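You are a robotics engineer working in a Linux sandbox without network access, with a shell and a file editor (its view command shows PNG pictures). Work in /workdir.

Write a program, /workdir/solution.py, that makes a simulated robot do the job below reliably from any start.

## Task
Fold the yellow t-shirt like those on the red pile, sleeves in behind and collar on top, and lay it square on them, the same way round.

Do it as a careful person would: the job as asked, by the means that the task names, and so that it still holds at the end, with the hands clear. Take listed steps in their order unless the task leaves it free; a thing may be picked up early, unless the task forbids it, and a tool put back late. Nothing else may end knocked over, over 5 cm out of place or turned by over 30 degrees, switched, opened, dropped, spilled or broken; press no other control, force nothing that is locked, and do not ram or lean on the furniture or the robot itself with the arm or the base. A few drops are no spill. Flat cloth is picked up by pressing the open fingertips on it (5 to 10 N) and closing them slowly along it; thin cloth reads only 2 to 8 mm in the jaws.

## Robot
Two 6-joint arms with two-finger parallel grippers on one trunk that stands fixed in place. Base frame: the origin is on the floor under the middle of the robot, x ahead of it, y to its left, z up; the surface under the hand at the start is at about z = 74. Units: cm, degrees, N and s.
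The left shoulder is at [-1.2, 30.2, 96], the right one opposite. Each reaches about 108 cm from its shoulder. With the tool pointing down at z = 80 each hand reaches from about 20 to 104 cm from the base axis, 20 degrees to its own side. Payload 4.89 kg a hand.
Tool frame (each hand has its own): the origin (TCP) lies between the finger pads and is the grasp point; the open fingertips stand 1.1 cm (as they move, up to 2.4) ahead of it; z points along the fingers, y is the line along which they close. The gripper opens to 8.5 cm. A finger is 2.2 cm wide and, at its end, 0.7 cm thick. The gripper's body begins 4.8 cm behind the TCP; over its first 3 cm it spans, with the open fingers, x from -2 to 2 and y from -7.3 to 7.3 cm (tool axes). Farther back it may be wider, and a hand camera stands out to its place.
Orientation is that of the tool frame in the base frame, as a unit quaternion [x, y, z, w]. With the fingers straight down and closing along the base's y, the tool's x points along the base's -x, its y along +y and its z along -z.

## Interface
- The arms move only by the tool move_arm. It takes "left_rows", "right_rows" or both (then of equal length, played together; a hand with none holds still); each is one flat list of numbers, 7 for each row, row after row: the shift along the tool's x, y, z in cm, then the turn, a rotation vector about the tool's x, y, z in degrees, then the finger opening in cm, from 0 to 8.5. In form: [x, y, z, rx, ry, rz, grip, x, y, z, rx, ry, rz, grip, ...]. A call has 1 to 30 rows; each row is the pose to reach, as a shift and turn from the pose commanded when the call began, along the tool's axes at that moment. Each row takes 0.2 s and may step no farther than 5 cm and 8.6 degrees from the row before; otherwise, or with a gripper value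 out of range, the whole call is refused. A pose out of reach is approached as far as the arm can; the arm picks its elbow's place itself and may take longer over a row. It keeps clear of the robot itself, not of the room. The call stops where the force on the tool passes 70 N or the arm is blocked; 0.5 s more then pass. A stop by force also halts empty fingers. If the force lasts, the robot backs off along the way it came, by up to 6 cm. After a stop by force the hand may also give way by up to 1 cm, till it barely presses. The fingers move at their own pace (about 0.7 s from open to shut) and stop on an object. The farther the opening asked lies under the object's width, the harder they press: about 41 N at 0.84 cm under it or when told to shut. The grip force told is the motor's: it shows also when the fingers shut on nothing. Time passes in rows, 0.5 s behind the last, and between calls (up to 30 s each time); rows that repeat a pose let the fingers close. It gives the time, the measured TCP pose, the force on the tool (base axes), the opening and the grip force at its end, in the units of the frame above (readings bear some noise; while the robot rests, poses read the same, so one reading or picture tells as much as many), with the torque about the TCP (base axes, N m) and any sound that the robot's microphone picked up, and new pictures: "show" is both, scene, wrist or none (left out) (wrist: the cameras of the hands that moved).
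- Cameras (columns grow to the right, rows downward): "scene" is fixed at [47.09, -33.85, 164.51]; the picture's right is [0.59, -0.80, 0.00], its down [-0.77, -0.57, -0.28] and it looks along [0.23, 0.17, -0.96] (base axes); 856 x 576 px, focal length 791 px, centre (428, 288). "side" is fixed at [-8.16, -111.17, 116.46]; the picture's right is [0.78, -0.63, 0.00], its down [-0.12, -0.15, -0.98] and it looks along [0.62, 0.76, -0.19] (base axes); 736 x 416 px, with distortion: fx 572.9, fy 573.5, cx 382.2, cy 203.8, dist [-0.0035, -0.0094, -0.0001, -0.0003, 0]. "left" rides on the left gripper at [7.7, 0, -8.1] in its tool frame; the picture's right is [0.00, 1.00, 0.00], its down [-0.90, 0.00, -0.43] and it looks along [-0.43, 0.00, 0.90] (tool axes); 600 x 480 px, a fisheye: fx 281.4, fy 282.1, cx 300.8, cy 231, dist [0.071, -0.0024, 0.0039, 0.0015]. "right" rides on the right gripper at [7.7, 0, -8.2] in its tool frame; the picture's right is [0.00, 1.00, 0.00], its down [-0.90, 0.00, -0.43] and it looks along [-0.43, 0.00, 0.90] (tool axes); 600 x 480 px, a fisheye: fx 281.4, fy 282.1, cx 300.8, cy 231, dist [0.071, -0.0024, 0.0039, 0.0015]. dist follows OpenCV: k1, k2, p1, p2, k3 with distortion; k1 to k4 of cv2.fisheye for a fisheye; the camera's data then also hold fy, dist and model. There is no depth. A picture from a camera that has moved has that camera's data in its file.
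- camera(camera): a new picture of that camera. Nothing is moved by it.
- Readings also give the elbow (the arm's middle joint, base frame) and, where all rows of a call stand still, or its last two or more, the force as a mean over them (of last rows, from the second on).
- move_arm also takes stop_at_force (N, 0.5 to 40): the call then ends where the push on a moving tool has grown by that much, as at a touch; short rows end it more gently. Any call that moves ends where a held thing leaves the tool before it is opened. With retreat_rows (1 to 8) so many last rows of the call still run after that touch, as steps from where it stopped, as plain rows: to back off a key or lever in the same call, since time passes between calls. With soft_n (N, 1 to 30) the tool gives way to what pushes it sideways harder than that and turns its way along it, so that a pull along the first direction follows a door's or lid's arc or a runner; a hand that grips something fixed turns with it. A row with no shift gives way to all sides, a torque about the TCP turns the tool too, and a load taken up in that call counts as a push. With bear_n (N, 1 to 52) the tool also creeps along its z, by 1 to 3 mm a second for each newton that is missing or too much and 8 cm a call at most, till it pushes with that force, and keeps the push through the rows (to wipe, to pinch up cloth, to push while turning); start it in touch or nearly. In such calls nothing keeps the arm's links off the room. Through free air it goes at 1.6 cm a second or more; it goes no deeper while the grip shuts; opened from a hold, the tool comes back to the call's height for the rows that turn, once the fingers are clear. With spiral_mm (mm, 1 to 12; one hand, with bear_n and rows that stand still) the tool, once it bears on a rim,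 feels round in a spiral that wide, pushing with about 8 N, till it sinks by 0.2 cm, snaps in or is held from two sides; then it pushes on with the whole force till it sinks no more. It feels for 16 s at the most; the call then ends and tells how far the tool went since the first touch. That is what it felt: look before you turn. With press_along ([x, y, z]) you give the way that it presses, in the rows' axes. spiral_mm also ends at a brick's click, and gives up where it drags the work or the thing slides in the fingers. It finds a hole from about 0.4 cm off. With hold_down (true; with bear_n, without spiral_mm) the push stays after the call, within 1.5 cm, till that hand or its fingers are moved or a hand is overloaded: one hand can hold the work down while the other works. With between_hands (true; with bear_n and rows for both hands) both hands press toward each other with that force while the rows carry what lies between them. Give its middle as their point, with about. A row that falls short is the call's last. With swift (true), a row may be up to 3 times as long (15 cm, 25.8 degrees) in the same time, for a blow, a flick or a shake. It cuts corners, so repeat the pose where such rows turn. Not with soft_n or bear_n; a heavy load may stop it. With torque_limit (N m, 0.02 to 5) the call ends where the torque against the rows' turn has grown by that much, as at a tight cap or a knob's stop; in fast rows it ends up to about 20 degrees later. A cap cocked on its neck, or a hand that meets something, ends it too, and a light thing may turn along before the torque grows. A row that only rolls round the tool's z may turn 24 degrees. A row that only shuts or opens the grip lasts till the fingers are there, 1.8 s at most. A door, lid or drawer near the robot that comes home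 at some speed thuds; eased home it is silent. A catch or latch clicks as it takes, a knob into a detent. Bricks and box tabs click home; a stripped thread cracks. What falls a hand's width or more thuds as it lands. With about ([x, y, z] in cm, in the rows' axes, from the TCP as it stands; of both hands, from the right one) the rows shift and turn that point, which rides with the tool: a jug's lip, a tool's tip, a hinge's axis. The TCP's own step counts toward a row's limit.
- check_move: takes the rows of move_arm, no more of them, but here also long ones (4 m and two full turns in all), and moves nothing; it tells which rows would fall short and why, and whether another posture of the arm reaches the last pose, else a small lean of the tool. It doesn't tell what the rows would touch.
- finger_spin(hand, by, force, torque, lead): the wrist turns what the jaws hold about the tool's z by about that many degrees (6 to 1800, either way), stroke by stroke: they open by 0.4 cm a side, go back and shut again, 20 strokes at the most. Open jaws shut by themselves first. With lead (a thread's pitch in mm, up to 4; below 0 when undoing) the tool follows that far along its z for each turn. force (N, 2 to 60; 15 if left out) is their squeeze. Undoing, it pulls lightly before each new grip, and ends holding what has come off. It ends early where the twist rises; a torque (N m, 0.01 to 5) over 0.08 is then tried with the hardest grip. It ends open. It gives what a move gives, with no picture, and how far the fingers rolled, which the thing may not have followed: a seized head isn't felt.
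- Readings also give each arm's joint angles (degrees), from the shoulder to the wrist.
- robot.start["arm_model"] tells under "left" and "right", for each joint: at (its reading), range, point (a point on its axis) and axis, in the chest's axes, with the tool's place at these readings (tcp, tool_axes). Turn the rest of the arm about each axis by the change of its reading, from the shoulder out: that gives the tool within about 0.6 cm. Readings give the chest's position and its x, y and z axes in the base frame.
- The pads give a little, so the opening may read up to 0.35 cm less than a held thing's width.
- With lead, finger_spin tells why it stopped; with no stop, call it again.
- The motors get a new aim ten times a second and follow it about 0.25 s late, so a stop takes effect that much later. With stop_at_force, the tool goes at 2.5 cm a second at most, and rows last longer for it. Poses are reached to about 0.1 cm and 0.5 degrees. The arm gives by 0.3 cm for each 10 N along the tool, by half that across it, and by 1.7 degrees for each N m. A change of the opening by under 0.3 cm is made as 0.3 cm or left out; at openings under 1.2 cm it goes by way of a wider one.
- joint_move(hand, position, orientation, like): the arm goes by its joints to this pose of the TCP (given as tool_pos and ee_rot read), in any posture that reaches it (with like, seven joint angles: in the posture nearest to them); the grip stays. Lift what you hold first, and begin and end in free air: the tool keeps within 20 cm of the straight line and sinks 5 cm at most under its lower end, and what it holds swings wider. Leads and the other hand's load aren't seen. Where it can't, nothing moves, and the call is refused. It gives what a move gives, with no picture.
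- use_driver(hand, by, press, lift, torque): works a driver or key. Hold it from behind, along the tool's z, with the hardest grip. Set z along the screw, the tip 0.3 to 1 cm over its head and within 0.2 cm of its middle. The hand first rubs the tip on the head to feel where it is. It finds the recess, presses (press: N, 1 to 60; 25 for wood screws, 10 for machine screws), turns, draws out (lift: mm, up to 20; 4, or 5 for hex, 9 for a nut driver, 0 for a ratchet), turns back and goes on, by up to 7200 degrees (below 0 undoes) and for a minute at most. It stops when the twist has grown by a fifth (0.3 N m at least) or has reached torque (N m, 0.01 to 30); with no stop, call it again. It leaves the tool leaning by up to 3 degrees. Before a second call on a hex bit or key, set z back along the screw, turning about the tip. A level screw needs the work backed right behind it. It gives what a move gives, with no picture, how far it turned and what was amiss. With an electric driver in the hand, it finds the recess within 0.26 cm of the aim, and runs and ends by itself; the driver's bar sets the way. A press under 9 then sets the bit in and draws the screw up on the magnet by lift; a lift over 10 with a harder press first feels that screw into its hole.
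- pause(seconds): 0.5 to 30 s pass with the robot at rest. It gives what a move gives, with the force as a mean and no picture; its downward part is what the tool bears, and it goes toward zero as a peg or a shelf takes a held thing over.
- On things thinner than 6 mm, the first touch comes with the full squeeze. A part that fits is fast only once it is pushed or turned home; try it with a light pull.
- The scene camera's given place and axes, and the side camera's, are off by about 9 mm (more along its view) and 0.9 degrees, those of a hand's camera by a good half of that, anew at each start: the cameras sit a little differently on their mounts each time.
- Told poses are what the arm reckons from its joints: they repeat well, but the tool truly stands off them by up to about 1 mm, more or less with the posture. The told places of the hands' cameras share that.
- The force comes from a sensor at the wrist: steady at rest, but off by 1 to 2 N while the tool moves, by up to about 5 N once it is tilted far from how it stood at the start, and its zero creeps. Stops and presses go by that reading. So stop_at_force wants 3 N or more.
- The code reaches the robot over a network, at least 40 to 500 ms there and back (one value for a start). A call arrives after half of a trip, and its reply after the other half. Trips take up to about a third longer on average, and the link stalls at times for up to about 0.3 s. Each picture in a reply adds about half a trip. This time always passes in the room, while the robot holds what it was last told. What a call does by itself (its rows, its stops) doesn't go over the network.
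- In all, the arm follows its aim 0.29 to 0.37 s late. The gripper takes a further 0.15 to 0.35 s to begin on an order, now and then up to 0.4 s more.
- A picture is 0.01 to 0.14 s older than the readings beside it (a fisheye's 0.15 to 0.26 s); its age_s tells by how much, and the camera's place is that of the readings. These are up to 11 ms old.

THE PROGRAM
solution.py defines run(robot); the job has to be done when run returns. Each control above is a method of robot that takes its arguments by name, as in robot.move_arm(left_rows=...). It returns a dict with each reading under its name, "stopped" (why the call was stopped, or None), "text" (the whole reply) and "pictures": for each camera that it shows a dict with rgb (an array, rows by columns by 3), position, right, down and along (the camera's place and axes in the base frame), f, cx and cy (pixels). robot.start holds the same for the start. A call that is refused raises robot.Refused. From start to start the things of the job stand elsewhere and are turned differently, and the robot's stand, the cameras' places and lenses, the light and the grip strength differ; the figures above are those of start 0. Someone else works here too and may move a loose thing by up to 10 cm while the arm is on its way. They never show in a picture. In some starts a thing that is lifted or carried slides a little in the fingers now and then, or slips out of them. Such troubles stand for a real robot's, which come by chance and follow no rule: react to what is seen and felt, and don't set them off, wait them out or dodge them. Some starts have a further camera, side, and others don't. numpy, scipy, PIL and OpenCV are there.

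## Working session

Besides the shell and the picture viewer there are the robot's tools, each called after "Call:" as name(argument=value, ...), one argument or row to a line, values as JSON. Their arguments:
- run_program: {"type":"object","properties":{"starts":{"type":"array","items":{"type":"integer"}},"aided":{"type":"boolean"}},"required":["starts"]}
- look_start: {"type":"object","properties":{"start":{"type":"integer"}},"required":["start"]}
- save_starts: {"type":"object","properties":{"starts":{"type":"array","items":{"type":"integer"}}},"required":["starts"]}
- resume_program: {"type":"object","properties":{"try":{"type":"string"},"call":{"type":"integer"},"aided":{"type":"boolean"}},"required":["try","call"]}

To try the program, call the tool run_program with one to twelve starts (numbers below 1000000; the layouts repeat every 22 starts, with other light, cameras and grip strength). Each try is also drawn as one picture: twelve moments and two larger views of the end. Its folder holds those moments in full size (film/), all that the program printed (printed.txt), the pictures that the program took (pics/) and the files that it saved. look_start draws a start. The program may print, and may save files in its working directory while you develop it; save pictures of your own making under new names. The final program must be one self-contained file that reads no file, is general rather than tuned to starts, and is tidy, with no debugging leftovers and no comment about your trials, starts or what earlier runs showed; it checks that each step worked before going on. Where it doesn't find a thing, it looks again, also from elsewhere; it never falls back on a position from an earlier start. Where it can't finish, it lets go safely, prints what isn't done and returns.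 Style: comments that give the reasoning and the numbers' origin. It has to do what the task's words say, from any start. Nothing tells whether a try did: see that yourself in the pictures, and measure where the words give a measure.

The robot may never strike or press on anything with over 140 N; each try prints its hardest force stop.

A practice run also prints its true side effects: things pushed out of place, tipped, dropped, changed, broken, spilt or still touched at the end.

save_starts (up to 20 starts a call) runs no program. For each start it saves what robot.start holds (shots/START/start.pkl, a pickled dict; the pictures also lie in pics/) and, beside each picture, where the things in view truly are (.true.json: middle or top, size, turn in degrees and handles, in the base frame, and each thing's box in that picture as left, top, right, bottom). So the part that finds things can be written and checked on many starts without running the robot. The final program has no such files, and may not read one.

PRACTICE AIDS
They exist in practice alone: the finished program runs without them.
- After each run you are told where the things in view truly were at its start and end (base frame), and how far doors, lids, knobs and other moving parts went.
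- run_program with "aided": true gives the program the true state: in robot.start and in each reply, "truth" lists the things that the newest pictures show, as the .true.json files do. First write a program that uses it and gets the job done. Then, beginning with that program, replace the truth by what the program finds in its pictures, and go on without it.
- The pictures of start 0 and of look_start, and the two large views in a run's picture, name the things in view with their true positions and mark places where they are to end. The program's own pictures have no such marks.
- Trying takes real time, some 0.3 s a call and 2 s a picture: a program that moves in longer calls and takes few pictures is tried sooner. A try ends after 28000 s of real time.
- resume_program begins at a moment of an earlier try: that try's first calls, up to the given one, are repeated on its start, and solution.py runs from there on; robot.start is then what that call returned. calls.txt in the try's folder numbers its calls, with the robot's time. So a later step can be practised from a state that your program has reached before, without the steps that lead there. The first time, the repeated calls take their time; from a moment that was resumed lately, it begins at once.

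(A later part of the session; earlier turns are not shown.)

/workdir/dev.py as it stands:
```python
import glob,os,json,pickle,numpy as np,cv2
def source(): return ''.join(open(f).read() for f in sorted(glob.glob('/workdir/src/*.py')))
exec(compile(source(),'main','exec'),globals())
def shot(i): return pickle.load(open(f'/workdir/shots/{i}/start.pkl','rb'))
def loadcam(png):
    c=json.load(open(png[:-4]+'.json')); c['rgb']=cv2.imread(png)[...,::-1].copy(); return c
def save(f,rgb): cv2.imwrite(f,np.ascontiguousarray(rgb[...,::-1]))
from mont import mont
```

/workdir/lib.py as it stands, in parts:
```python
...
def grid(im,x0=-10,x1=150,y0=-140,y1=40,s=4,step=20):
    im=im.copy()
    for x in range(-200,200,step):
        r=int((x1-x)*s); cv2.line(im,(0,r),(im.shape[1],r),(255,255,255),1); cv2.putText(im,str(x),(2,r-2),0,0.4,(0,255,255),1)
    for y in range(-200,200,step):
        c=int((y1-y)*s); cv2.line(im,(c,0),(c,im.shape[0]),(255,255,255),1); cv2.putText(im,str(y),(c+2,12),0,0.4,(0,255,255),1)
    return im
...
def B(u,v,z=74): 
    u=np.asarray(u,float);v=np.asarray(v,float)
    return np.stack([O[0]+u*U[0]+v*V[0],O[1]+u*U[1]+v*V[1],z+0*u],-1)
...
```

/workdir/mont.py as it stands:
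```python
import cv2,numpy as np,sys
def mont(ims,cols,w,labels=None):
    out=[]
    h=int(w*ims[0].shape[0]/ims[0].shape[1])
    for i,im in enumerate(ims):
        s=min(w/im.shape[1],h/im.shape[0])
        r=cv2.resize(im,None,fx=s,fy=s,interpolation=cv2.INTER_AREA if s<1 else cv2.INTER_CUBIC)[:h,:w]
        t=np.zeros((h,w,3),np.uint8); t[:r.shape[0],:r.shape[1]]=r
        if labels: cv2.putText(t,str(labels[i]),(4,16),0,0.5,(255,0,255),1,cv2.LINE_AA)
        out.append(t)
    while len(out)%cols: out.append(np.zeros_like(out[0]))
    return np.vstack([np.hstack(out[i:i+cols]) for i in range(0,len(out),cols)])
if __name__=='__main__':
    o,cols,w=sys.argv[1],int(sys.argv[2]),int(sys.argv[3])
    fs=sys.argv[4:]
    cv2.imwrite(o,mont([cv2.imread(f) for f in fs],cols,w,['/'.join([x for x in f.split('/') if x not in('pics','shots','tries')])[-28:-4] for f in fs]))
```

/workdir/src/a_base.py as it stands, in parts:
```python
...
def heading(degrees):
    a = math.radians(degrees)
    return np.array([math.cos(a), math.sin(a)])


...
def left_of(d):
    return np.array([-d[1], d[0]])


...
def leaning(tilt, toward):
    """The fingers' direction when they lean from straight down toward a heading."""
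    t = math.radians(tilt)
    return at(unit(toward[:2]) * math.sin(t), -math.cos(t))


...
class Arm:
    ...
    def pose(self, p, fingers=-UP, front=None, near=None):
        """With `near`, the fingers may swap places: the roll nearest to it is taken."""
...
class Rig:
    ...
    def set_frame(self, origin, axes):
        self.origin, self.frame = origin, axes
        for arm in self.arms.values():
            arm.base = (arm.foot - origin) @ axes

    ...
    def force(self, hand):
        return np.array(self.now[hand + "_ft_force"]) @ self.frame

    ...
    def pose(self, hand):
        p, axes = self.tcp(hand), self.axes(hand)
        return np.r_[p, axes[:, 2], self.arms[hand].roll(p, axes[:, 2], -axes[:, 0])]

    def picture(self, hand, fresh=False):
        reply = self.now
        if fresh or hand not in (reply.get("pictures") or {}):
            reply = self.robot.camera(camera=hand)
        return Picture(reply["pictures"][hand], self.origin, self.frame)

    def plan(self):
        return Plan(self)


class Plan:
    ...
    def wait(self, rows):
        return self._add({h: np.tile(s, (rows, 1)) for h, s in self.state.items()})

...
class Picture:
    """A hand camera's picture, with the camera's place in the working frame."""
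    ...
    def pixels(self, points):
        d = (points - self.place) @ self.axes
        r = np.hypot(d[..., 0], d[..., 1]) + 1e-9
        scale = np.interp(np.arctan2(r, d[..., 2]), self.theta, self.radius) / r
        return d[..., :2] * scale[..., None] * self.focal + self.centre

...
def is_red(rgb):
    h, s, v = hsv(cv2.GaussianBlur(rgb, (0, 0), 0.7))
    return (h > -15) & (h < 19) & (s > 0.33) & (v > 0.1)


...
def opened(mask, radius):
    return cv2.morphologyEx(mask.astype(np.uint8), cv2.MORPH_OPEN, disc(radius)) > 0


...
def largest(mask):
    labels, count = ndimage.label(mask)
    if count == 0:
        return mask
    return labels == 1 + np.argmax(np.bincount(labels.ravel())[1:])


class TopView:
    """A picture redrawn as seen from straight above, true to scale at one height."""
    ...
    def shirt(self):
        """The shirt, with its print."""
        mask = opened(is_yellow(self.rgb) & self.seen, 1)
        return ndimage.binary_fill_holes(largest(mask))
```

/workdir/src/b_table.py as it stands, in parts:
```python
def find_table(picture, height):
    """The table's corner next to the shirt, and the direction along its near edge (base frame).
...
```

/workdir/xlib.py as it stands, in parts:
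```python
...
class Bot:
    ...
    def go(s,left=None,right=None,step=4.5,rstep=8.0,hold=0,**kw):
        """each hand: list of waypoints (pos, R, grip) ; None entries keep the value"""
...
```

View /workdir/v/a.png

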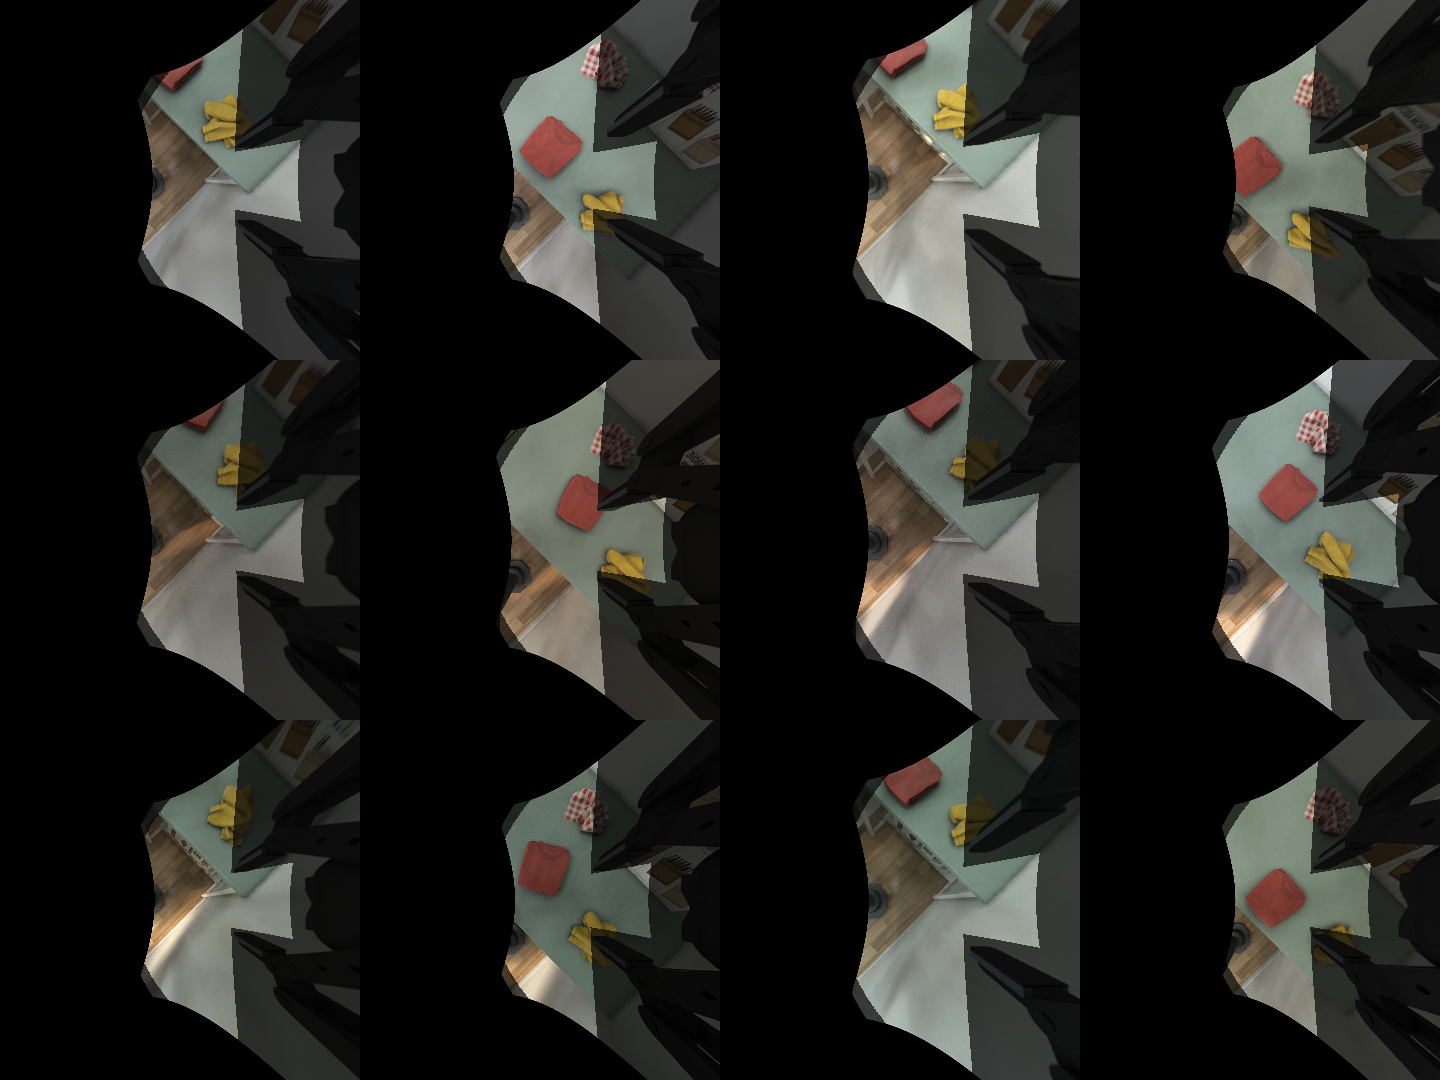

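```bash
cd /workdir && cat > t2.py <<'E'
from dev import *
for i in range(24):
    s=shot(i)
    ts={}
    for f in glob.glob(f'shots/{i}/pics/*.true.json'):
        t=json.load(open(f))
        t=t if isinstance(t,list) else t.get('things',t)
        for x in t: ts[x['name']]=x
    p=[x for n,x in ts.items() if 'red' in n or 'pile' in n]
    print(i,s['chest position'],s['left_tool_pos'],s['right_tool_pos'],[(x.get('foot_top_z'),x.get('top_z'),x.get('size')) for x in p][:1])
print(json.dumps(list(ts.values()))[:2500])
E
python3 t2.py
```

```text
0 [-0.01, 0.01, 96.0] [55.84, -4.37, 104.85] [47.7, -47.15, 103.45] [([73.8, 76.2], None, [21.5, 24.4, 2.1])]
1 [-0.02, 0.0, 95.98] [47.35, -2.43, 110.7] [50.94, -60.39, 100.64] [([73.8, 76.2], None, [21.5, 24.4, 2.1])]
2 [0.02, -0.0, 96.0] [56.06, -0.45, 105.86] [45.79, -49.4, 106.56] [([73.8, 76.2], None, [21.5, 24.4, 2.1])]
3 [-0.01, 0.01, 96.0] [47.2, -4.07, 110.71] [49.16, -46.95, 110.5] [([73.8, 76.2], None, [21.5, 24.4, 2.1])]
4 [0.0, -0.01, 95.98] [55.95, 3.37, 102.44] [55.72, -56.28, 101.67] [([73.8, 76.2], None, [21.5, 24.4, 2.1])]
5 [-0.01, -0.0, 96.0] [47.42, 0.13, 110.73] [45.79, -57.63, 101.42] [([73.8, 76.2], None, [21.5, 24.4, 2.1])]
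6 [-0.01, -0.0, 96.01] [47.46, 0.23, 110.68] [48.23, -45.93, 109.43] [([73.8, 76.2], None, [21.5, 24.4, 2.1])]
7 [0.0, -0.01, 95.98] [47.45, -0.43, 110.36] [40.54, -44.99, 107.49] [([73.8, 76.2], None, [21.5, 24.4, 2.1])]
8 [-0.0, 0.01, 96.02] [47.11, -5.41, 110.7] [47.19, -55.55, 107.51] [([73.8, 76.2], None, [21.5, 24.4, 2.1])]
9 [-0.01, 0.01, 96.0] [56.04, 0.9, 101.75] [45.28, -55.87, 102.18] [([73.8, 76.2], None, [21.5, 24.4, 2.1])]
10 [0.0, 0.01, 96.0] [55.67, -6.22, 103.62] [45.48, -45.93, 101.2] [([73.8, 76.2], None, [21.5, 24.4, 2.1])]
11 [0.0, -0.01, 95.99] [56.04, -1.02, 109.42] [47.16, -52.92, 105.96] [([73.8, 76.2], None, [21.5, 24.4, 2.1])]
12 [0.0, -0.01, 96.0] [46.99, -5.74, 110.55] [42.8, -51.93, 104.91] [([73.8, 76.2], None, [21.5, 24.4, 2.1])]
13 [-0.01, -0.0, 96.01] [59.91, 0.25, 99.97] [45.48, -42.83, 106.28] [([73.8, 76.2], None, [21.5, 24.4, 2.1])]
14 [0.01, 0.0, 95.99] [56.0, 2.56, 104.68] [47.39, -58.56, 108.67] [([73.8, 76.2], None, [21.5, 24.4, 2.1])]
15 [-0.01, 0.0, 95.99] [47.44, -1.85, 110.61] [46.15, -60.03, 104.95] [([73.8, 76.2], None, [21.5, 24.4, 2.1])]
16 [-0.01, 0.01, 96.02] [56.05, 0.8, 107.77] [43.3, -42.65, 109.68] [([76.1, 78.1], None, [21.5, 24.4, 2.1])]
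17 [-0.01, 0.01, 96.0] [56.01, -2.53, 106.92] [38.61, -45.97, 109.23] [([73.8, 76.2], None, [21.5, 24.4, 2.1])]
18 [-0.02, 0.01, 95.99] [55.99, 2.83, 106.07] [39.49, -52.11, 109.66] [([73.8, 76.2], None, [21.5, 24.4, 2.1])]
19 [0.01, -0.0, 96.0] [56.03, 0.91, 107.29] [47.31, -51.32, 104.97] [([73.8, 76.2], None, [21.5, 24.4, 2.1])]
20 [-0.02, -0.01, 96.01] [55.97, 2.79, 105.97] [53.56, -55.64, 109.09] [([73.8, 76.2], None, [21.5, 24.4, 2.1])]
21 [0.0, -0.0, 96.0] [56.05, -1.06, 106.57] [37.53, -47.66, 101.11] [([73.8, 76.2], None, [21.5, 24.4, 2.1])]
22 [0.01, 0.01, 96.01] [56.04, -0.3, 102.05] [49.6, -62.43, 105.78] [([73.8, 76.2], None, [21.5, 24.4, 2.1])]
23 [-0.0, 0.0, 96.0] [56.01, 1.94, 106.99] [44.26, -55.62, 108.52] [([73.8, 76.2], None, [21.5, 24.4, 2.1])]
[{"name": "yellow t-shirt", "centre": [67.7, -35.4, 76.6], "corners": [[78.3, -24.9, 74.8], [57.2, -27.9, 74.5], [57.8, -44.5, 77.0], [77.6, -42.1, 74.3]], "top_z": 82.0, "own_corners": [[62.4, -32.6, 74.6], [67.7, -31.7, 74.2], [65.7, -38.3, 74.1], [78.8, -26.0, 74.7]], "lies_open": 0.2, "neck": [73.2, -36.1, 74.2], "box": [35, 164, 158, 289]}, {"name": "folded red t-shirt", "centre": [39.7, -67.2, 75.0], "size": [21.5, 24.4, 2.1], "yaw": -130.0, "tilt": 0, "foot_top_z": [73.8, 76.2], "box": [-48, 41, 7, 177]}]
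```

```bash
cd /workdir && cat > exp_survey.py <<'E'
def run(robot):
    rig=Rig(robot); R=rig.right; L=rig.left
    log=open('log.txt','w')
    def P(*a): print(*a,file=log,flush=True)
    rig.plan().go(right=R.pose([60,-45,132],front=heading(-45)),speed=25).run(look=True)
    found=find_table(rig.picture('right'),74); P(found,rig.now['time_s'],rig.pose('right'))
    corner,along=found
    rig.set_frame(at(corner,74),np.column_stack([at(along,0),at(left_of(along),0),UP]))
    view=TopView(rig.picture('right'),(0,0),(110,60),4,3)
    pile=view.grid[largest(opened(is_red(view.rgb),4))].mean(0); heap=view.grid[view.shirt()].mean(0)
    P(pile,heap)
    s=rig.plan().go(right=R.pose(at(pile+[-5,0],30),front=heading(180)),speed=25).wait(1).run(look=True); P(s,rig.now['time_s'],rig.pose('right'))
    s=rig.plan().go(right=R.pose(at(heap+[4,0],32),front=heading(180)),left=L.pose([45,-30,30],leaning(30,heading(90)),heading(90)),speed=25).wait(1).run(look=True); P(s,rig.now['time_s'],rig.pose('right'),rig.pose('left'))
    spot=np.array([45,48])
    s=rig.plan().go(right=R.pose(at(spot,24),front=heading(270)),speed=25,grip=8.5).wait(1).run(look=True); P(s,rig.now['time_s'],rig.pose('right'))
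    s=rig.plan().go(right=R.pose(at(spot,4.5),front=heading(270)),grip=0).run(look=True); P(s,rig.now['time_s'],rig.pose('right'),rig.force('right'))
    s=rig.plan().go(right=R.pose(at(spot,0.5),front=heading(270)),speed=1.5).run(stop_at_force=4); P(s,rig.now['time_s'],rig.pose('right'),rig.force('right'))
    s=rig.plan().go(right=R.pose(at(spot,2.1),front=heading(270))).wait(2).run(); P(s,rig.now['time_s'],rig.pose('right'),rig.force('right'))
    s=rig.plan().go(right=R.pose(at(spot,10),front=heading(270))).run(); P(s,rig.now['time_s'],rig.pose('right'),rig.force('right'))
    P(rig.now['text'])
E
cat src/*.py exp_survey.py > solution.py
```

```text
(no output)
```

Call:
run_program(
  starts=[0,1,2,3,4,5,6,7,8,9,10,11],
)

```text
start 0: the program ran to its end; ended at 23 s after 8 calls; force stops 0; side effects: none; picture: runs/006_start0/film.png
truly, at the start (base frame, cm): yellow t-shirt middle [69.9, -32.2, 76.6], its own corners (two of the hem, then the upper outer ends) [[64.9, -28.9, 74.6], [70.3, -28.5, 74.2], [67.7, -34.9, 74.1], [82.0, -24.0, 74.7]], the middle of its top edge [75.3, -33.4, 74.2], 20% lying open; folded red t-shirt middle [45.0, -61.6, 77.1], turned -137.0 degrees; folded red t-shirt middle [44.9, -63.0, 75.0], turned -140.0 degrees
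truly, at the end (base frame, cm): yellow t-shirt middle [69.9, -32.2, 76.6], its own corners (two of the hem, then the upper outer ends) [[64.9, -28.9, 74.6], [70.3, -28.5, 74.2], [67.7, -34.9, 74.1], [82.0, -24.0, 74.7]], the middle of its top edge [75.3, -33.4, 74.2], 20% lying open; table caddy leaflet middle [104.6, -73.4, 87.3], turned -135.0 degrees; wooden caddy middle [79.0, -53.5, 51.5], turned -135.0 degrees; checked napkin middle [72.6, -99.1, 75.5], its own corners [[73.4, -94.4, 74.1], [81.9, -95.2, 74.1], [82.6, -106.0, 74.1], [59.1, -98.8, 74.1]], 33% lying open; folded red t-shirt middle [45.0, -61.6, 77.1], turned -137.0 degrees; folded red t-shirt middle [44.9, -63.0, 75.0], turned -140.0 degrees; bottle board middle [95.5, -38.1, 50.4], turned -135.0 degrees

start 1: the program ran to its end; ended at 19 s after 8 calls; force stops 0; side effects: none; picture: runs/006_start1/film.png
truly, at the start (base frame, cm): yellow t-shirt middle [67.7, -35.4, 76.6], its own corners (two of the hem, then the upper outer ends) [[62.4, -32.6, 74.6], [67.7, -31.7, 74.2], [65.7, -38.3, 74.1], [78.8, -26.0, 74.7]], the middle of its top edge [73.2, -36.1, 74.2], 20% lying open; folded red t-shirt middle [38.8, -66.1, 77.1], turned -128.0 degrees; folded red t-shirt middle [39.7, -67.2, 75.0], turned -130.0 degrees
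truly, at the end (base frame, cm): yellow t-shirt middle [67.7, -35.4, 76.6], its own corners (two of the hem, then the upper outer ends) [[62.4, -32.6, 74.6], [67.7, -31.7, 74.2], [65.7, -38.3, 74.1], [78.8, -26.0, 74.7]], the middle of its top edge [73.2, -36.1, 74.2], 20% lying open; table caddy leaflet middle [104.6, -73.4, 87.3], turned -135.0 degrees; wooden caddy middle [79.0, -53.5, 51.5], turned -135.0 degrees; checked napkin middle [72.6, -99.1, 75.5], its own corners [[73.4, -94.4, 74.1], [81.9, -95.2, 74.1], [82.6, -106.0, 74.1], [59.1, -98.8, 74.1]], 33% lying open; bottle board middle [95.5, -38.1, 50.4], turned -135.0 degrees

start 2: the program ran to its end; ended at 20 s after 8 calls; force stops 0; side effects: none; picture: runs/006_start2/film.png
truly, at the start (base frame, cm): yellow t-shirt middle [78.9, -34.7, 76.6], its own corners (two of the hem, then the upper outer ends) [[73.3, -32.7, 74.6], [78.4, -31.0, 74.2], [77.4, -37.9, 74.1], [88.7, -23.9, 74.7]], the middle of its top edge [84.5, -34.6, 74.2], 20% lying open; folded red t-shirt middle [58.4, -67.9, 77.1], turned -150.0 degrees; folded red t-shirt middle [58.0, -69.2, 75.0], turned -153.0 degrees
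truly, at the end (base frame, cm): yellow t-shirt middle [78.9, -34.7, 76.6], its own corners (two of the hem, then the upper outer ends) [[73.3, -32.7, 74.6], [78.4, -31.0, 74.2], [77.4, -37.9, 74.1], [88.7, -23.9, 74.7]], the middle of its top edge [84.5, -34.6, 74.2], 20% lying open; table caddy leaflet middle [108.1, -69.9, 87.3], turned -135.0 degrees; folded red t-shirt middle [58.4, -67.9, 77.1], turned -150.0 degrees; folded red t-shirt middle [58.0, -69.2, 75.0], turned -153.0 degrees; wooden caddy middle [82.6, -50.0, 51.5], turned -135.0 degrees; checked napkin middle [76.2, -95.6, 75.5], its own corners [[76.9, -90.8, 74.1], [85.4, -91.6, 74.1], [86.1, -102.5, 74.1], [62.6, -95.3, 74.1]], 33% lying open

start 3: the program ran to its end; ended at 21 s after 8 calls; force stops 0; side effects: none; picture: runs/006_start3/film.png
truly, at the start (base frame, cm): yellow t-shirt middle [76.5, -38.4, 76.6], its own corners (two of the hem, then the upper outer ends) [[70.5, -38.6, 74.6], [74.6, -35.2, 74.2], [76.2, -41.9, 74.1], [81.6, -24.7, 74.7]], the middle of its top edge [81.6, -36.3, 74.2], 20% lying open; folded red t-shirt middle [54.9, -69.7, 77.1], turned -135.0 degrees; folded red t-shirt middle [55.0, -70.9, 75.0], turned -138.0 degrees
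truly, at the end (base frame, cm): yellow t-shirt middle [76.5, -38.4, 76.6], its own corners (two of the hem, then the upper outer ends) [[70.5, -38.6, 74.6], [74.6, -35.2, 74.2], [76.2, -41.9, 74.1], [81.6, -24.7, 74.7]], the middle of its top edge [81.6, -36.3, 74.2], 20% lying open; table caddy leaflet middle [104.6, -73.4, 87.3], turned -135.0 degrees; folded red t-shirt middle [54.9, -69.7, 77.1], turned -135.0 degrees; folded red t-shirt middle [55.0, -70.9, 75.0], turned -138.0 degrees; wooden caddy middle [79.0, -53.5, 51.5], turned -135.0 degrees; checked napkin middle [72.6, -99.1, 75.5], its own corners [[73.4, -94.4, 74.1], [81.9, -95.2, 74.1], [82.6, -106.0, 74.1], [59.1, -98.8, 74.1]], 33% lying open; bottle board middle [95.5, -38.1, 50.4], turned -135.0 degrees

start 4: the program ran to its end; ended at 20 s after 8 calls; force stops 0; side effects: none; picture: runs/006_start4/film.png
truly, at the start (base frame, cm): yellow t-shirt middle [74.4, -39.2, 76.6], its own corners (two of the hem, then the upper outer ends) [[68.4, -39.4, 74.6], [72.6, -35.9, 74.2], [74.1, -42.7, 74.1], [79.6, -25.5, 74.7]], the middle of its top edge [79.5, -37.1, 74.2], 20% lying open; folded red t-shirt middle [49.4, -72.0, 77.1], turned -164.0 degrees; folded red t-shirt middle [49.3, -72.8, 75.0], turned -167.0 degrees
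truly, at the end (base frame, cm): yellow t-shirt middle [74.4, -39.2, 76.6], its own corners (two of the hem, then the upper outer ends) [[68.4, -39.4, 74.6], [72.6, -35.9, 74.2], [74.1, -42.7, 74.1], [79.6, -25.5, 74.7]], the middle of its top edge [79.5, -37.1, 74.2], 20% lying open; table caddy leaflet middle [104.6, -73.4, 87.3], turned -135.0 degrees; wooden caddy middle [79.0, -53.5, 51.5], turned -135.0 degrees; folded red t-shirt middle [49.4, -72.0, 77.1], turned -164.0 degrees; folded red t-shirt middle [49.3, -72.8, 75.0], turned -167.0 degrees; checked napkin middle [72.6, -99.1, 75.5], its own corners [[73.4, -94.4, 74.1], [81.9, -95.2, 74.1], [82.6, -106.0, 74.1], [59.1, -98.8, 74.1]], 33% lying open; bottle board middle [95.5, -38.1, 50.4], turned -135.0 degrees

start 5: the program ran to its end; ended at 19 s after 8 calls; force stops 0; side effects: none; picture: runs/006_start5/film.png
truly, at the start (base frame, cm): yellow t-shirt middle [74.9, -36.0, 76.6], its own corners (two of the hem, then the upper outer ends) [[70.5, -32.0, 74.6], [75.9, -32.4, 74.2], [72.3, -38.3, 74.1], [88.1, -29.7, 74.7]], the middle of its top edge [80.1, -38.0, 74.2], 20% lying open; folded red t-shirt middle [45.3, -58.4, 77.1], turned -129.0 degrees; folded red t-shirt middle [46.1, -59.6, 75.0], turned -132.0 degrees
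truly, at the end (base frame, cm): yellow t-shirt middle [74.9, -36.0, 76.6], its own corners (two of the hem, then the upper outer ends) [[70.5, -32.0, 74.6], [75.9, -32.4, 74.2], [72.3, -38.3, 74.1], [88.1, -29.7, 74.7]], the middle of its top edge [80.1, -38.0, 74.2], 20% lying open; table caddy leaflet middle [104.6, -73.4, 87.3], turned -135.0 degrees; wooden caddy middle [79.0, -53.5, 51.5], turned -135.0 degrees; checked napkin middle [72.6, -99.1, 75.5], its own corners [[73.4, -94.4, 74.1], [81.9, -95.2, 74.1], [82.6, -106.0, 74.1], [59.1, -98.8, 74.1]], 33% lying open; folded red t-shirt middle [45.3, -58.4, 77.1], turned -129.0 degrees; folded red t-shirt middle [46.1, -59.6, 75.0], turned -132.0 degrees; bottle board middle [95.5, -38.1, 50.4], turned -135.0 degrees

start 6: the program ran to its end; ended at 21 s after 8 calls; force stops 0; side effects: none; picture: runs/006_start6/film.png
truly, at the start (base frame, cm): yellow t-shirt middle [68.6, -36.1, 76.6], its own corners (two of the hem, then the upper outer ends) [[62.9, -34.4, 74.6], [67.9, -32.4, 74.2], [67.2, -39.3, 74.1], [77.7, -24.7, 74.8]], the middle of its top edge [74.1, -35.7, 74.2], 20% lying open; folded red t-shirt middle [55.0, -69.9, 77.1], turned -141.0 degrees; folded red t-shirt middle [54.6, -71.5, 75.0], turned -143.0 degrees
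truly, at the end (base frame, cm): yellow t-shirt middle [68.6, -36.1, 76.6], its own corners (two of the hem, then the upper outer ends) [[62.9, -34.4, 74.6], [67.9, -32.4, 74.2], [67.2, -39.3, 74.1], [77.7, -24.7, 74.8]], the middle of its top edge [74.1, -35.7, 74.2], 20% lying open; table caddy leaflet middle [104.6, -73.4, 87.3], turned -135.0 degrees; folded red t-shirt middle [55.0, -69.9, 77.1], turned -141.0 degrees; folded red t-shirt middle [54.6, -71.5, 75.0], turned -143.0 degrees; wooden caddy middle [79.0, -53.5, 51.5], turned -135.0 degrees; checked napkin middle [72.6, -99.1, 75.5], its own corners [[73.4, -94.4, 74.1], [81.9, -95.2, 74.1], [82.6, -106.0, 74.1], [59.1, -98.8, 74.1]], 33% lying open; bottle board middle [95.5, -38.1, 50.4], turned -135.0 degrees

start 7: the program ran to its end; ended at 20 s after 8 calls; force stops 0; side effects: none; picture: runs/006_start7/film.png
truly, at the start (base frame, cm): yellow t-shirt middle [69.7, -31.8, 76.6], its own corners (two of the hem, then the upper outer ends) [[63.9, -30.3, 74.6], [68.9, -28.2, 74.2], [68.4, -35.0, 74.1], [78.4, -20.1, 74.7]], the middle of its top edge [75.2, -31.2, 74.2], 21% lying open; folded red t-shirt middle [44.7, -70.2, 77.1], turned -123.0 degrees; folded red t-shirt middle [45.7, -71.1, 75.0], turned -125.0 degrees
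truly, at the end (base frame, cm): yellow t-shirt middle [69.7, -31.8, 76.6], its own corners (two of the hem, then the upper outer ends) [[63.9, -30.3, 74.6], [68.9, -28.2, 74.2], [68.4, -35.0, 74.1], [78.4, -20.1, 74.7]], the middle of its top edge [75.2, -31.2, 74.2], 21% lying open; table caddy leaflet middle [104.6, -73.4, 87.3], turned -135.0 degrees; wooden caddy middle [79.0, -53.5, 51.5], turned -135.0 degrees; checked napkin middle [72.6, -99.1, 75.5], its own corners [[73.4, -94.4, 74.1], [81.9, -95.2, 74.1], [82.6, -106.0, 74.1], [59.1, -98.8, 74.1]], 33% lying open; folded red t-shirt middle [44.7, -70.2, 77.1], turned -123.0 degrees; folded red t-shirt middle [45.7, -71.1, 75.0], turned -125.0 degrees; bottle board middle [95.5, -38.1, 50.4], turned -135.0 degrees

start 8: the program ran to its end; ended at 21 s after 8 calls; force stops 0; side effects: none; picture: runs/006_start8/film.png
truly, at the start (base frame, cm): yellow t-shirt middle [68.9, -33.0, 76.6], its own corners (two of the hem, then the upper outer ends) [[63.5, -30.5, 74.6], [68.7, -29.2, 74.2], [67.1, -35.9, 74.1], [79.6, -23.0, 74.7]], the middle of its top edge [74.4, -33.3, 74.2], 21% lying open; folded red t-shirt middle [48.9, -77.4, 77.1], turned -133.0 degrees; folded red t-shirt middle [49.2, -78.6, 75.0], turned -135.0 degrees
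truly, at the end (base frame, cm): yellow t-shirt middle [68.9, -33.0, 76.6], its own corners (two of the hem, then the upper outer ends) [[63.5, -30.5, 74.6], [68.7, -29.2, 74.2], [67.1, -35.9, 74.1], [79.6, -23.0, 74.7]], the middle of its top edge [74.4, -33.3, 74.2], 21% lying open; table caddy leaflet middle [104.6, -73.4, 87.3], turned -135.0 degrees; wooden caddy middle [79.0, -53.5, 51.5], turned -135.0 degrees; checked napkin middle [72.6, -99.1, 75.5], its own corners [[73.4, -94.4, 74.1], [81.9, -95.2, 74.1], [82.6, -106.0, 74.1], [59.1, -98.8, 74.1]], 33% lying open; folded red t-shirt middle [48.9, -77.4, 77.1], turned -133.0 degrees; folded red t-shirt middle [49.2, -78.6, 75.0], turned -135.0 degrees

start 9: the program crashed; ended at 3 s after 1 calls; force stops 0; side effects: none; picture: runs/006_start9/film.png
truly, at the start (base frame, cm): yellow t-shirt middle [84.7, -37.9, 76.6], its own corners (two of the hem, then the upper outer ends) [[80.5, -33.8, 74.6], [85.8, -34.3, 74.2], [82.1, -40.1, 74.1], [98.1, -32.0, 74.7]], the middle of its top edge [89.8, -40.1, 74.2], 20% lying open; folded red t-shirt middle [48.9, -71.4, 77.1], turned -149.0 degrees; folded red t-shirt middle [48.4, -72.9, 75.0], turned -151.0 degrees
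truly, at the end (base frame, cm): yellow t-shirt middle [84.7, -37.9, 76.6], its own corners (two of the hem, then the upper outer ends) [[80.5, -33.8, 74.6], [85.8, -34.3, 74.2], [82.1, -40.1, 74.1], [98.1, -32.0, 74.7]], the middle of its top edge [89.8, -40.1, 74.2], 20% lying open
Traceback (most recent call last):
  File "solution.py", line 405, in run
    corner,along=found
    ^^^^^^^^^^^^
TypeError: cannot unpack non-iterable NoneType object

start 10: the program ran to its end; ended at 20 s after 8 calls; force stops 0; side effects: none; picture: runs/006_start10/film.png
truly, at the start (base frame, cm): yellow t-shirt middle [80.7, -33.9, 76.6], its own corners (two of the hem, then the upper outer ends) [[76.5, -29.6, 74.6], [81.9, -30.3, 74.2], [77.9, -36.0, 74.1], [94.2, -28.4, 74.7]], the middle of its top edge [85.7, -36.2, 74.2], 21% lying open; folded red t-shirt middle [53.1, -63.3, 77.1], turned -165.0 degrees; folded red t-shirt middle [53.0, -64.1, 75.0], turned -168.0 degrees
truly, at the end (base frame, cm): yellow t-shirt middle [80.7, -33.9, 76.6], its own corners (two of the hem, then the upper outer ends) [[76.5, -29.6, 74.6], [81.9, -30.3, 74.2], [77.9, -36.0, 74.1], [94.2, -28.4, 74.7]], the middle of its top edge [85.7, -36.2, 74.2], 21% lying open; table caddy leaflet middle [104.6, -73.4, 87.3], turned -135.0 degrees; folded red t-shirt middle [53.1, -63.3, 77.1], turned -165.0 degrees; folded red t-shirt middle [53.0, -64.1, 75.0], turned -168.0 degrees; wooden caddy middle [79.0, -53.5, 51.5], turned -135.0 degrees; checked napkin middle [72.6, -99.1, 75.5], its own corners [[73.4, -94.4, 74.1], [81.9, -95.2, 74.1], [82.6, -106.0, 74.1], [59.1, -98.8, 74.1]], 33% lying open; bottle board middle [95.5, -38.1, 50.4], turned -135.0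 degrees

start 11: the program crashed; ended at 3 s after 1 calls; force stops 0; side effects: none; picture: runs/006_start11/film.png
truly, at the start (base frame, cm): yellow t-shirt middle [77.2, -36.7, 76.6], its own corners (two of the hem, then the upper outer ends) [[72.1, -33.6, 74.6], [77.5, -32.9, 74.2], [75.1, -39.4, 74.1], [88.9, -28.0, 74.7]], the middle of its top edge [82.7, -37.7, 74.2], 20% lying open; folded red t-shirt middle [41.6, -69.4, 77.1], turned -160.0 degrees; folded red t-shirt middle [41.5, -70.3, 75.0], turned -162.0 degrees
truly, at the end (base frame, cm): yellow t-shirt middle [77.2, -36.7, 76.6], its own corners (two of the hem, then the upper outer ends) [[72.1, -33.6, 74.6], [77.5, -32.9, 74.2], [75.1, -39.4, 74.1], [88.9, -28.0, 74.7]], the middle of its top edge [82.7, -37.7, 74.2], 20% lying open
Traceback (most recent call last):
  File "solution.py", line 405, in run
    corner,along=found
    ^^^^^^^^^^^^
TypeError: cannot unpack non-iterable NoneType object
```

```bash
cd /workdir; cat runs/006_start0/log.txt; for s in 1 2 3 4; do sed -n 6,9p runs/006_start$s/log.txt | tr -d '\n' | cut -c1-700; echo; done; ls runs/006_start0/pics; python3 mont.py v/a.png 3 560 runs/006_start0/pics/00[1-5]_*.png runs/006_start9/pics/001_right.png runs/006_start11/pics/001_right.png runs/006_start5/pics/002_right.png
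```

```text
(array([83.07066978,  2.52398075]), array([-0.71617086, -0.69792499])) 2.4 [ 6.00100000e+01 -4.49700000e+01  1.31920000e+02  7.65643210e-04
  1.84713923e-03 -9.99998001e-01 -2.74678752e+01]
[72.47792924 18.72127556] [33.47628986 14.69588406]
None 6.5 [ 6.75930323e+01  1.87233451e+01  3.01400000e+01  1.10244873e-03
 -2.60416894e-03 -9.99996001e-01  8.28954694e+01]
None 9.6 [ 3.74267627e+01  1.47770710e+01  3.19400000e+01  7.56858848e-04
  1.85130783e-03 -9.99998000e-01  4.93394272e+01] [ 4.49988643e+01 -3.00373171e+01  2.99800000e+01  6.30316080e-04
  5.00971830e-01 -8.65463360e-01  4.73562157e+00]
None 13.9 [ 4.50166381e+01  4.80552138e+01  2.40200000e+01 -7.80539086e-04
  1.84155880e-03 -9.99998000e-01  1.59181652e+02]
None 16.2 [ 4.50326036e+01  4.79139867e+01  4.43000000e+00  2.33560005e-03
 -5.52464763e-03 -9.99982011e-01  1.59045807e+02] [-0.42787793  0.27734541  0.3       ]
stopped in row 10 (right hand): the force on the tool changed by as much as was asked; the commanded pose now lies on the row's line, as far along as the tool got 19.4 [ 4.50030445e+01  4.80126085e+01  2.40000000e+00  1.84356061e-03
  7.74540343e-04 -9.99998001e-01  1.58764574e+02] [ 0.56746293 -0.13411124  1.1       ]
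None 21.0 [ 4.49960652e+01  4.80054468e+01  2.40000000e+00  1.84356061e-03
  7.74540343e-04 -9.99998001e-01  1.58758072e+02] [ 1.28728297 -1.1148554   6.1       ]
None 22.7 [ 4.50034094e+01  4.79843266e+01  9.66000000e+00 -7.08362253e-03
  1.33149798e-03 -9.99974024e-01  1.59409109e+02] [-0.20755291 -0.35626084  0.3       ]
time_s: 22.7
left_tool_pos: [29.89, -7.39, 103.97]
left_ee_rot: [0.376, 0.89, -0.102, 0.239]
left_ft_force: [-0.4, -0.2, -0.4]
left_moment: [0.04, -0.06, -0.01]
left_grip_width: 8.53
left_grip_force: 0.0
left_joint angles: [51.3, -2.4, 0.0, 120.6, 148.1, 92.7, 4.8]
left_elbow: [4.3, 43.01, 138.5]
right_tool_pos: [84.33, -63.25, 83.66]
right_ee_rot: [0.923, -0.386, 0.002, -0.003]
right_ft_force: [-0.1, 0.4, 0.3]
right_moment: [-0.07, 0.0, 0.0]
right_grip_width: 0.0
right_grip_force: 30.8
right_joint angles: [-24.8, 52.0, 0.0, 59.5, 111.7, 89.6, -159.3]
right_elbow: [36.68, -55.43, 122.2]
right joints allow a turn about the tool's z of: [330.0, -10.0]
chest position: [-0.01, 0.01, 96.0]
chest axes: [[1.0, 0.0, 0.0], [0.0, 1.0, 0.0], [0.0, 0.0, 1.0]]
None 8.7 [ 4.07106462e+01  1.52228647e+01  3.19600000e+01 -1.84867802e-03  7.65061905e-04 -9.99997999e-01  5.36711249e+01] [ 4.49643043e+01 -3.00217780e+01  3.00300000e+01 -9.26933764e-04  5.01333948e-01 -8.65253381e-01  7.18281152e+00]None 12.4 [ 4.49654399e+01  4.80859143e+01  2.39900000e+01  4.16146971e-03

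None 8.8 [ 3.68453481e+01  2.16338555e+01  3.19800000e+01  3.71105853e-03 -1.49687891e-03 -9.99991994e-01  5.10112010e+01] [ 4.50086264e+01 -3.00052323e+01  2.99900000e+01 -2.52803557e-03  4.99012444e-01 -8.66591132e-01 -3.72778482e-01]None 12.4 [ 4.50417534e+01  4.79955690e+01  2.39800000e+01 -1.55776668e-03

None 8.9 [ 3.69875734e+01  2.27156851e+01  3.20500000e+01  4.41672897e-04  6.31000223e-03 -9.99979994e-01  5.51455910e+01] [ 4.49992012e+01 -3.00347274e+01  3.00000000e+01  6.00703494e-04  4.98174182e-01 -8.67076769e-01  6.78492289e+00]None 12.8 [ 4.51177287e+01  4.79453338e+01  2.38000000e+01 -6.48499733e-04

None 8.9 [ 3.88768370e+01  2.16576845e+01  3.19600000e+01 -3.17870805e-04  4.46147507e-03 -9.99989997e-01  5.59481335e+01] [ 4.50092941e+01 -3.00053726e+01  3.00000000e+01  1.61107741e-03  5.00533446e-01 -8.65715700e-01  6.62078333e+00]None 12.5 [ 4.49706919e+01  4.80592116e+01  2.38800000e+01 -6.20440839e-04

000_left.json
000_left.png
000_right.json
000_right.png
000_scene.json
000_scene.png
000_side.json
000_side.png
001_right.json
001_right.png
002_right.json
002_right.png
004_left.json
004_left.png
004_right.json
004_right.png
005_right.json
005_right.png
007_right.json
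007_right.png
```

View /workdir/v/a.png

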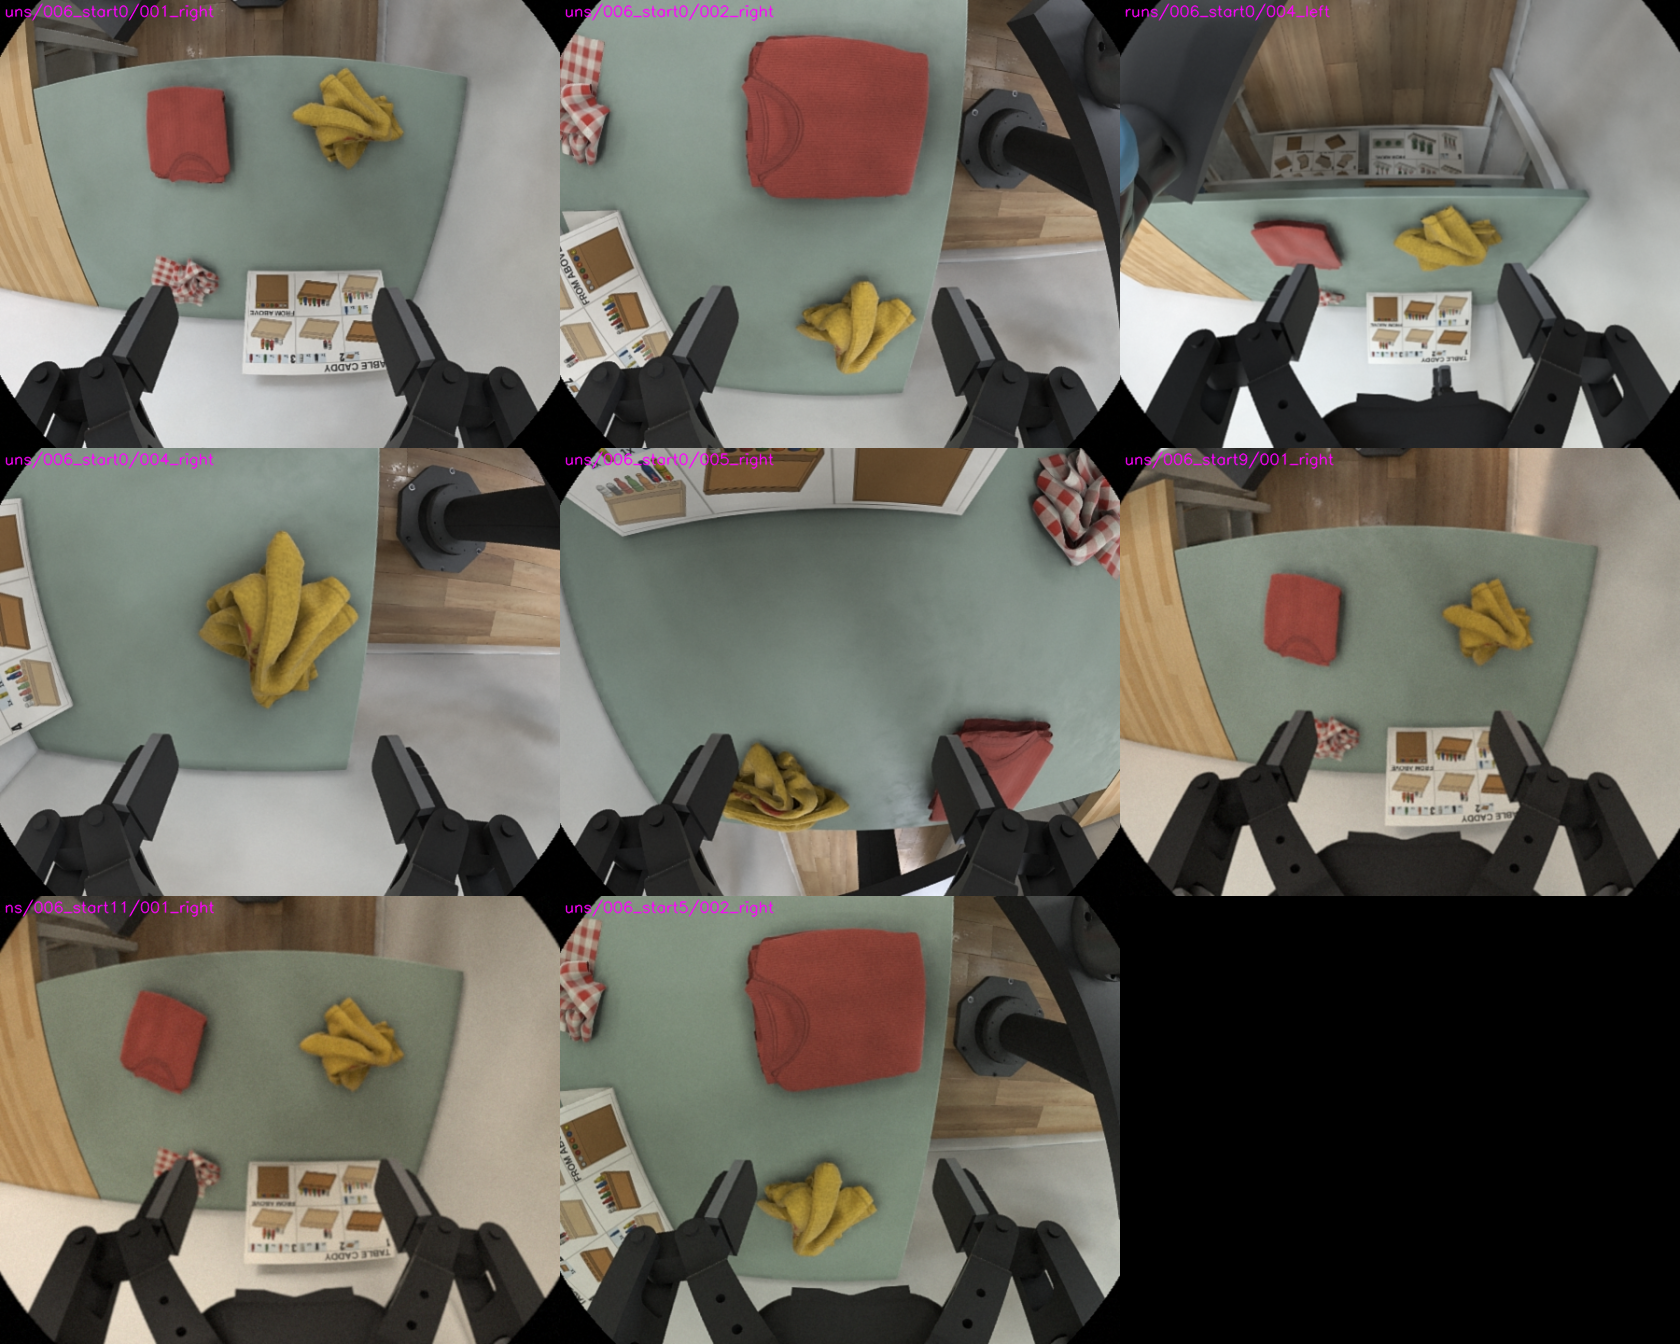

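```bash
cd /workdir && cat > t3.py <<'E'
from dev import *
import lib
np.set_printoptions(precision=2,suppress=True,linewidth=200)
for i in range(12):
    c=loadcam(f'runs/006_start{i}/pics/001_right.png'); P=Picture(c,np.zeros(3),np.eye(3))
    ts={}
    for f in glob.glob(f'shots/{i}/pics/*.true.json'):
        for x in json.load(open(f)): ts[x['name']]=x
    rgb=cv2.GaussianBlur(P.rgb,(0,0),0.8).astype(float)+1
    def col(p,r=4):
        x,y=P.pixels(np.array(p,float)).astype(int); return rgb[y-r:y+r+1,x-r:x+r+1].reshape(-1,3)
    def ch(c): return np.log(c[...,[0,2]]/c[...,[1]])
    t=np.median(col(lib.B(50,42),10),0)
    out=[]
    for p in (ts['yellow t-shirt']['centre'],ts['folded red t-shirt']['centre'],lib.B(135,40),lib.B(60,-15),lib.B(-12,30)):
        out.append(np.median(ch(col(p))-ch(t),0))
    print(i,round(c['f']),t,*out)
E
python3 t3.py
```

```text
Traceback (most recent call last):
  File "/workdir/t3.py", line 8, in <module>
    for x in json.load(open(f)): ts[x['name']]=x
                                    ~^^^^^^^^
TypeError: string indices must be integers, not 'str'
```

```bash
cd /workdir && cat >> dev.py <<'E'
def things(i):
    ts={}
    for f in glob.glob(f'/workdir/shots/{i%22}/pics/*.true.json'):
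        t=json.load(open(f)); t=t if isinstance(t,list) else t['things']
        for x in t:
            if x['name'] not in ts or x['centre'][2]>ts[x['name']]['centre'][2]: ts[x['name']]=x
    return ts
np.set_printoptions(precision=2,suppress=True,linewidth=200)
E
python3 - <<'E'
import re
s=open('/workdir/t3.py').read()
s=s.replace("""    ts={}
    for f in glob.glob(f'shots/{i}/pics/*.true.json'):
        for x in json.load(open(f)): ts[x['name']]=x
""","    ts=things(i)\n")
open('/workdir/t3.py','w').write(s)
E
python3 t3.py
```

```text
0 281 [116. 129. 119.] [ 0.28 -0.76] [ 0.83 -0.02] [ 0.26 -0.21] [0.11 0.08] [0.1  0.06]
1 281 [118. 130. 115.] [ 0.29 -0.78] [ 0.8  -0.02] [ 0.26 -0.21] [nan nan] [0.09 0.05]
2 281 [113. 121. 106.] [ 0.31 -0.79] [ 0.81 -0.02] [ 0.29 -0.26] [nan nan] [0.1  0.05]
3 281 [103. 116. 108.] [ 0.29 -0.79] [ 0.82 -0.01] [ 0.26 -0.21] [nan nan] [0.1  0.07]
4 281 [ 87. 100.  90.] [ 0.31 -0.83] [ 0.82 -0.03] [ 0.28 -0.25] [nan nan] [0.1  0.05]
5 281 [105. 116. 101.] [ 0.29 -0.79] [ 0.83 -0.04] [ 0.25 -0.22] [nan nan] [0.09 0.06]
6 281 [122. 138. 124.] [ 0.28 -0.79] [ 0.8  -0.02] [ 0.27 -0.22] [nan nan] [0.1  0.06]
7 281 [101. 115. 108.] [ 0.3  -0.78] [ 0.82 -0.01] [ 0.26 -0.22] [nan nan] [0.11 0.05]
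8 281 [119. 134. 119.] [ 0.28 -0.76] [ 0.8  -0.02] [ 0.26 -0.23] [nan nan] [0.09 0.06]
9 281 [119. 128. 114.] [ 0.31 -0.85] [ 0.8  -0.04] [ 0.26 -0.24] [nan nan] [0.11 0.03]
10 281 [135. 157. 145.] [ 0.31 -0.78] [ 0.8  -0.01] [ 0.27 -0.21] [nan nan] [0.11 0.04]
11 281 [108. 112.  93.] [ 0.29 -0.8 ] [ 0.82 -0.  ] [ 0.26 -0.22] [nan nan] [0.1  0.07]
numpy/_core/fromnumeric.py:3860: RuntimeWarning: Mean of empty slice.
  return _methods._mean(a, axis=axis, dtype=dtype,
numpy/_core/_methods.py:136: RuntimeWarning: invalid value encountered in divide
  ret = um.true_divide(
```

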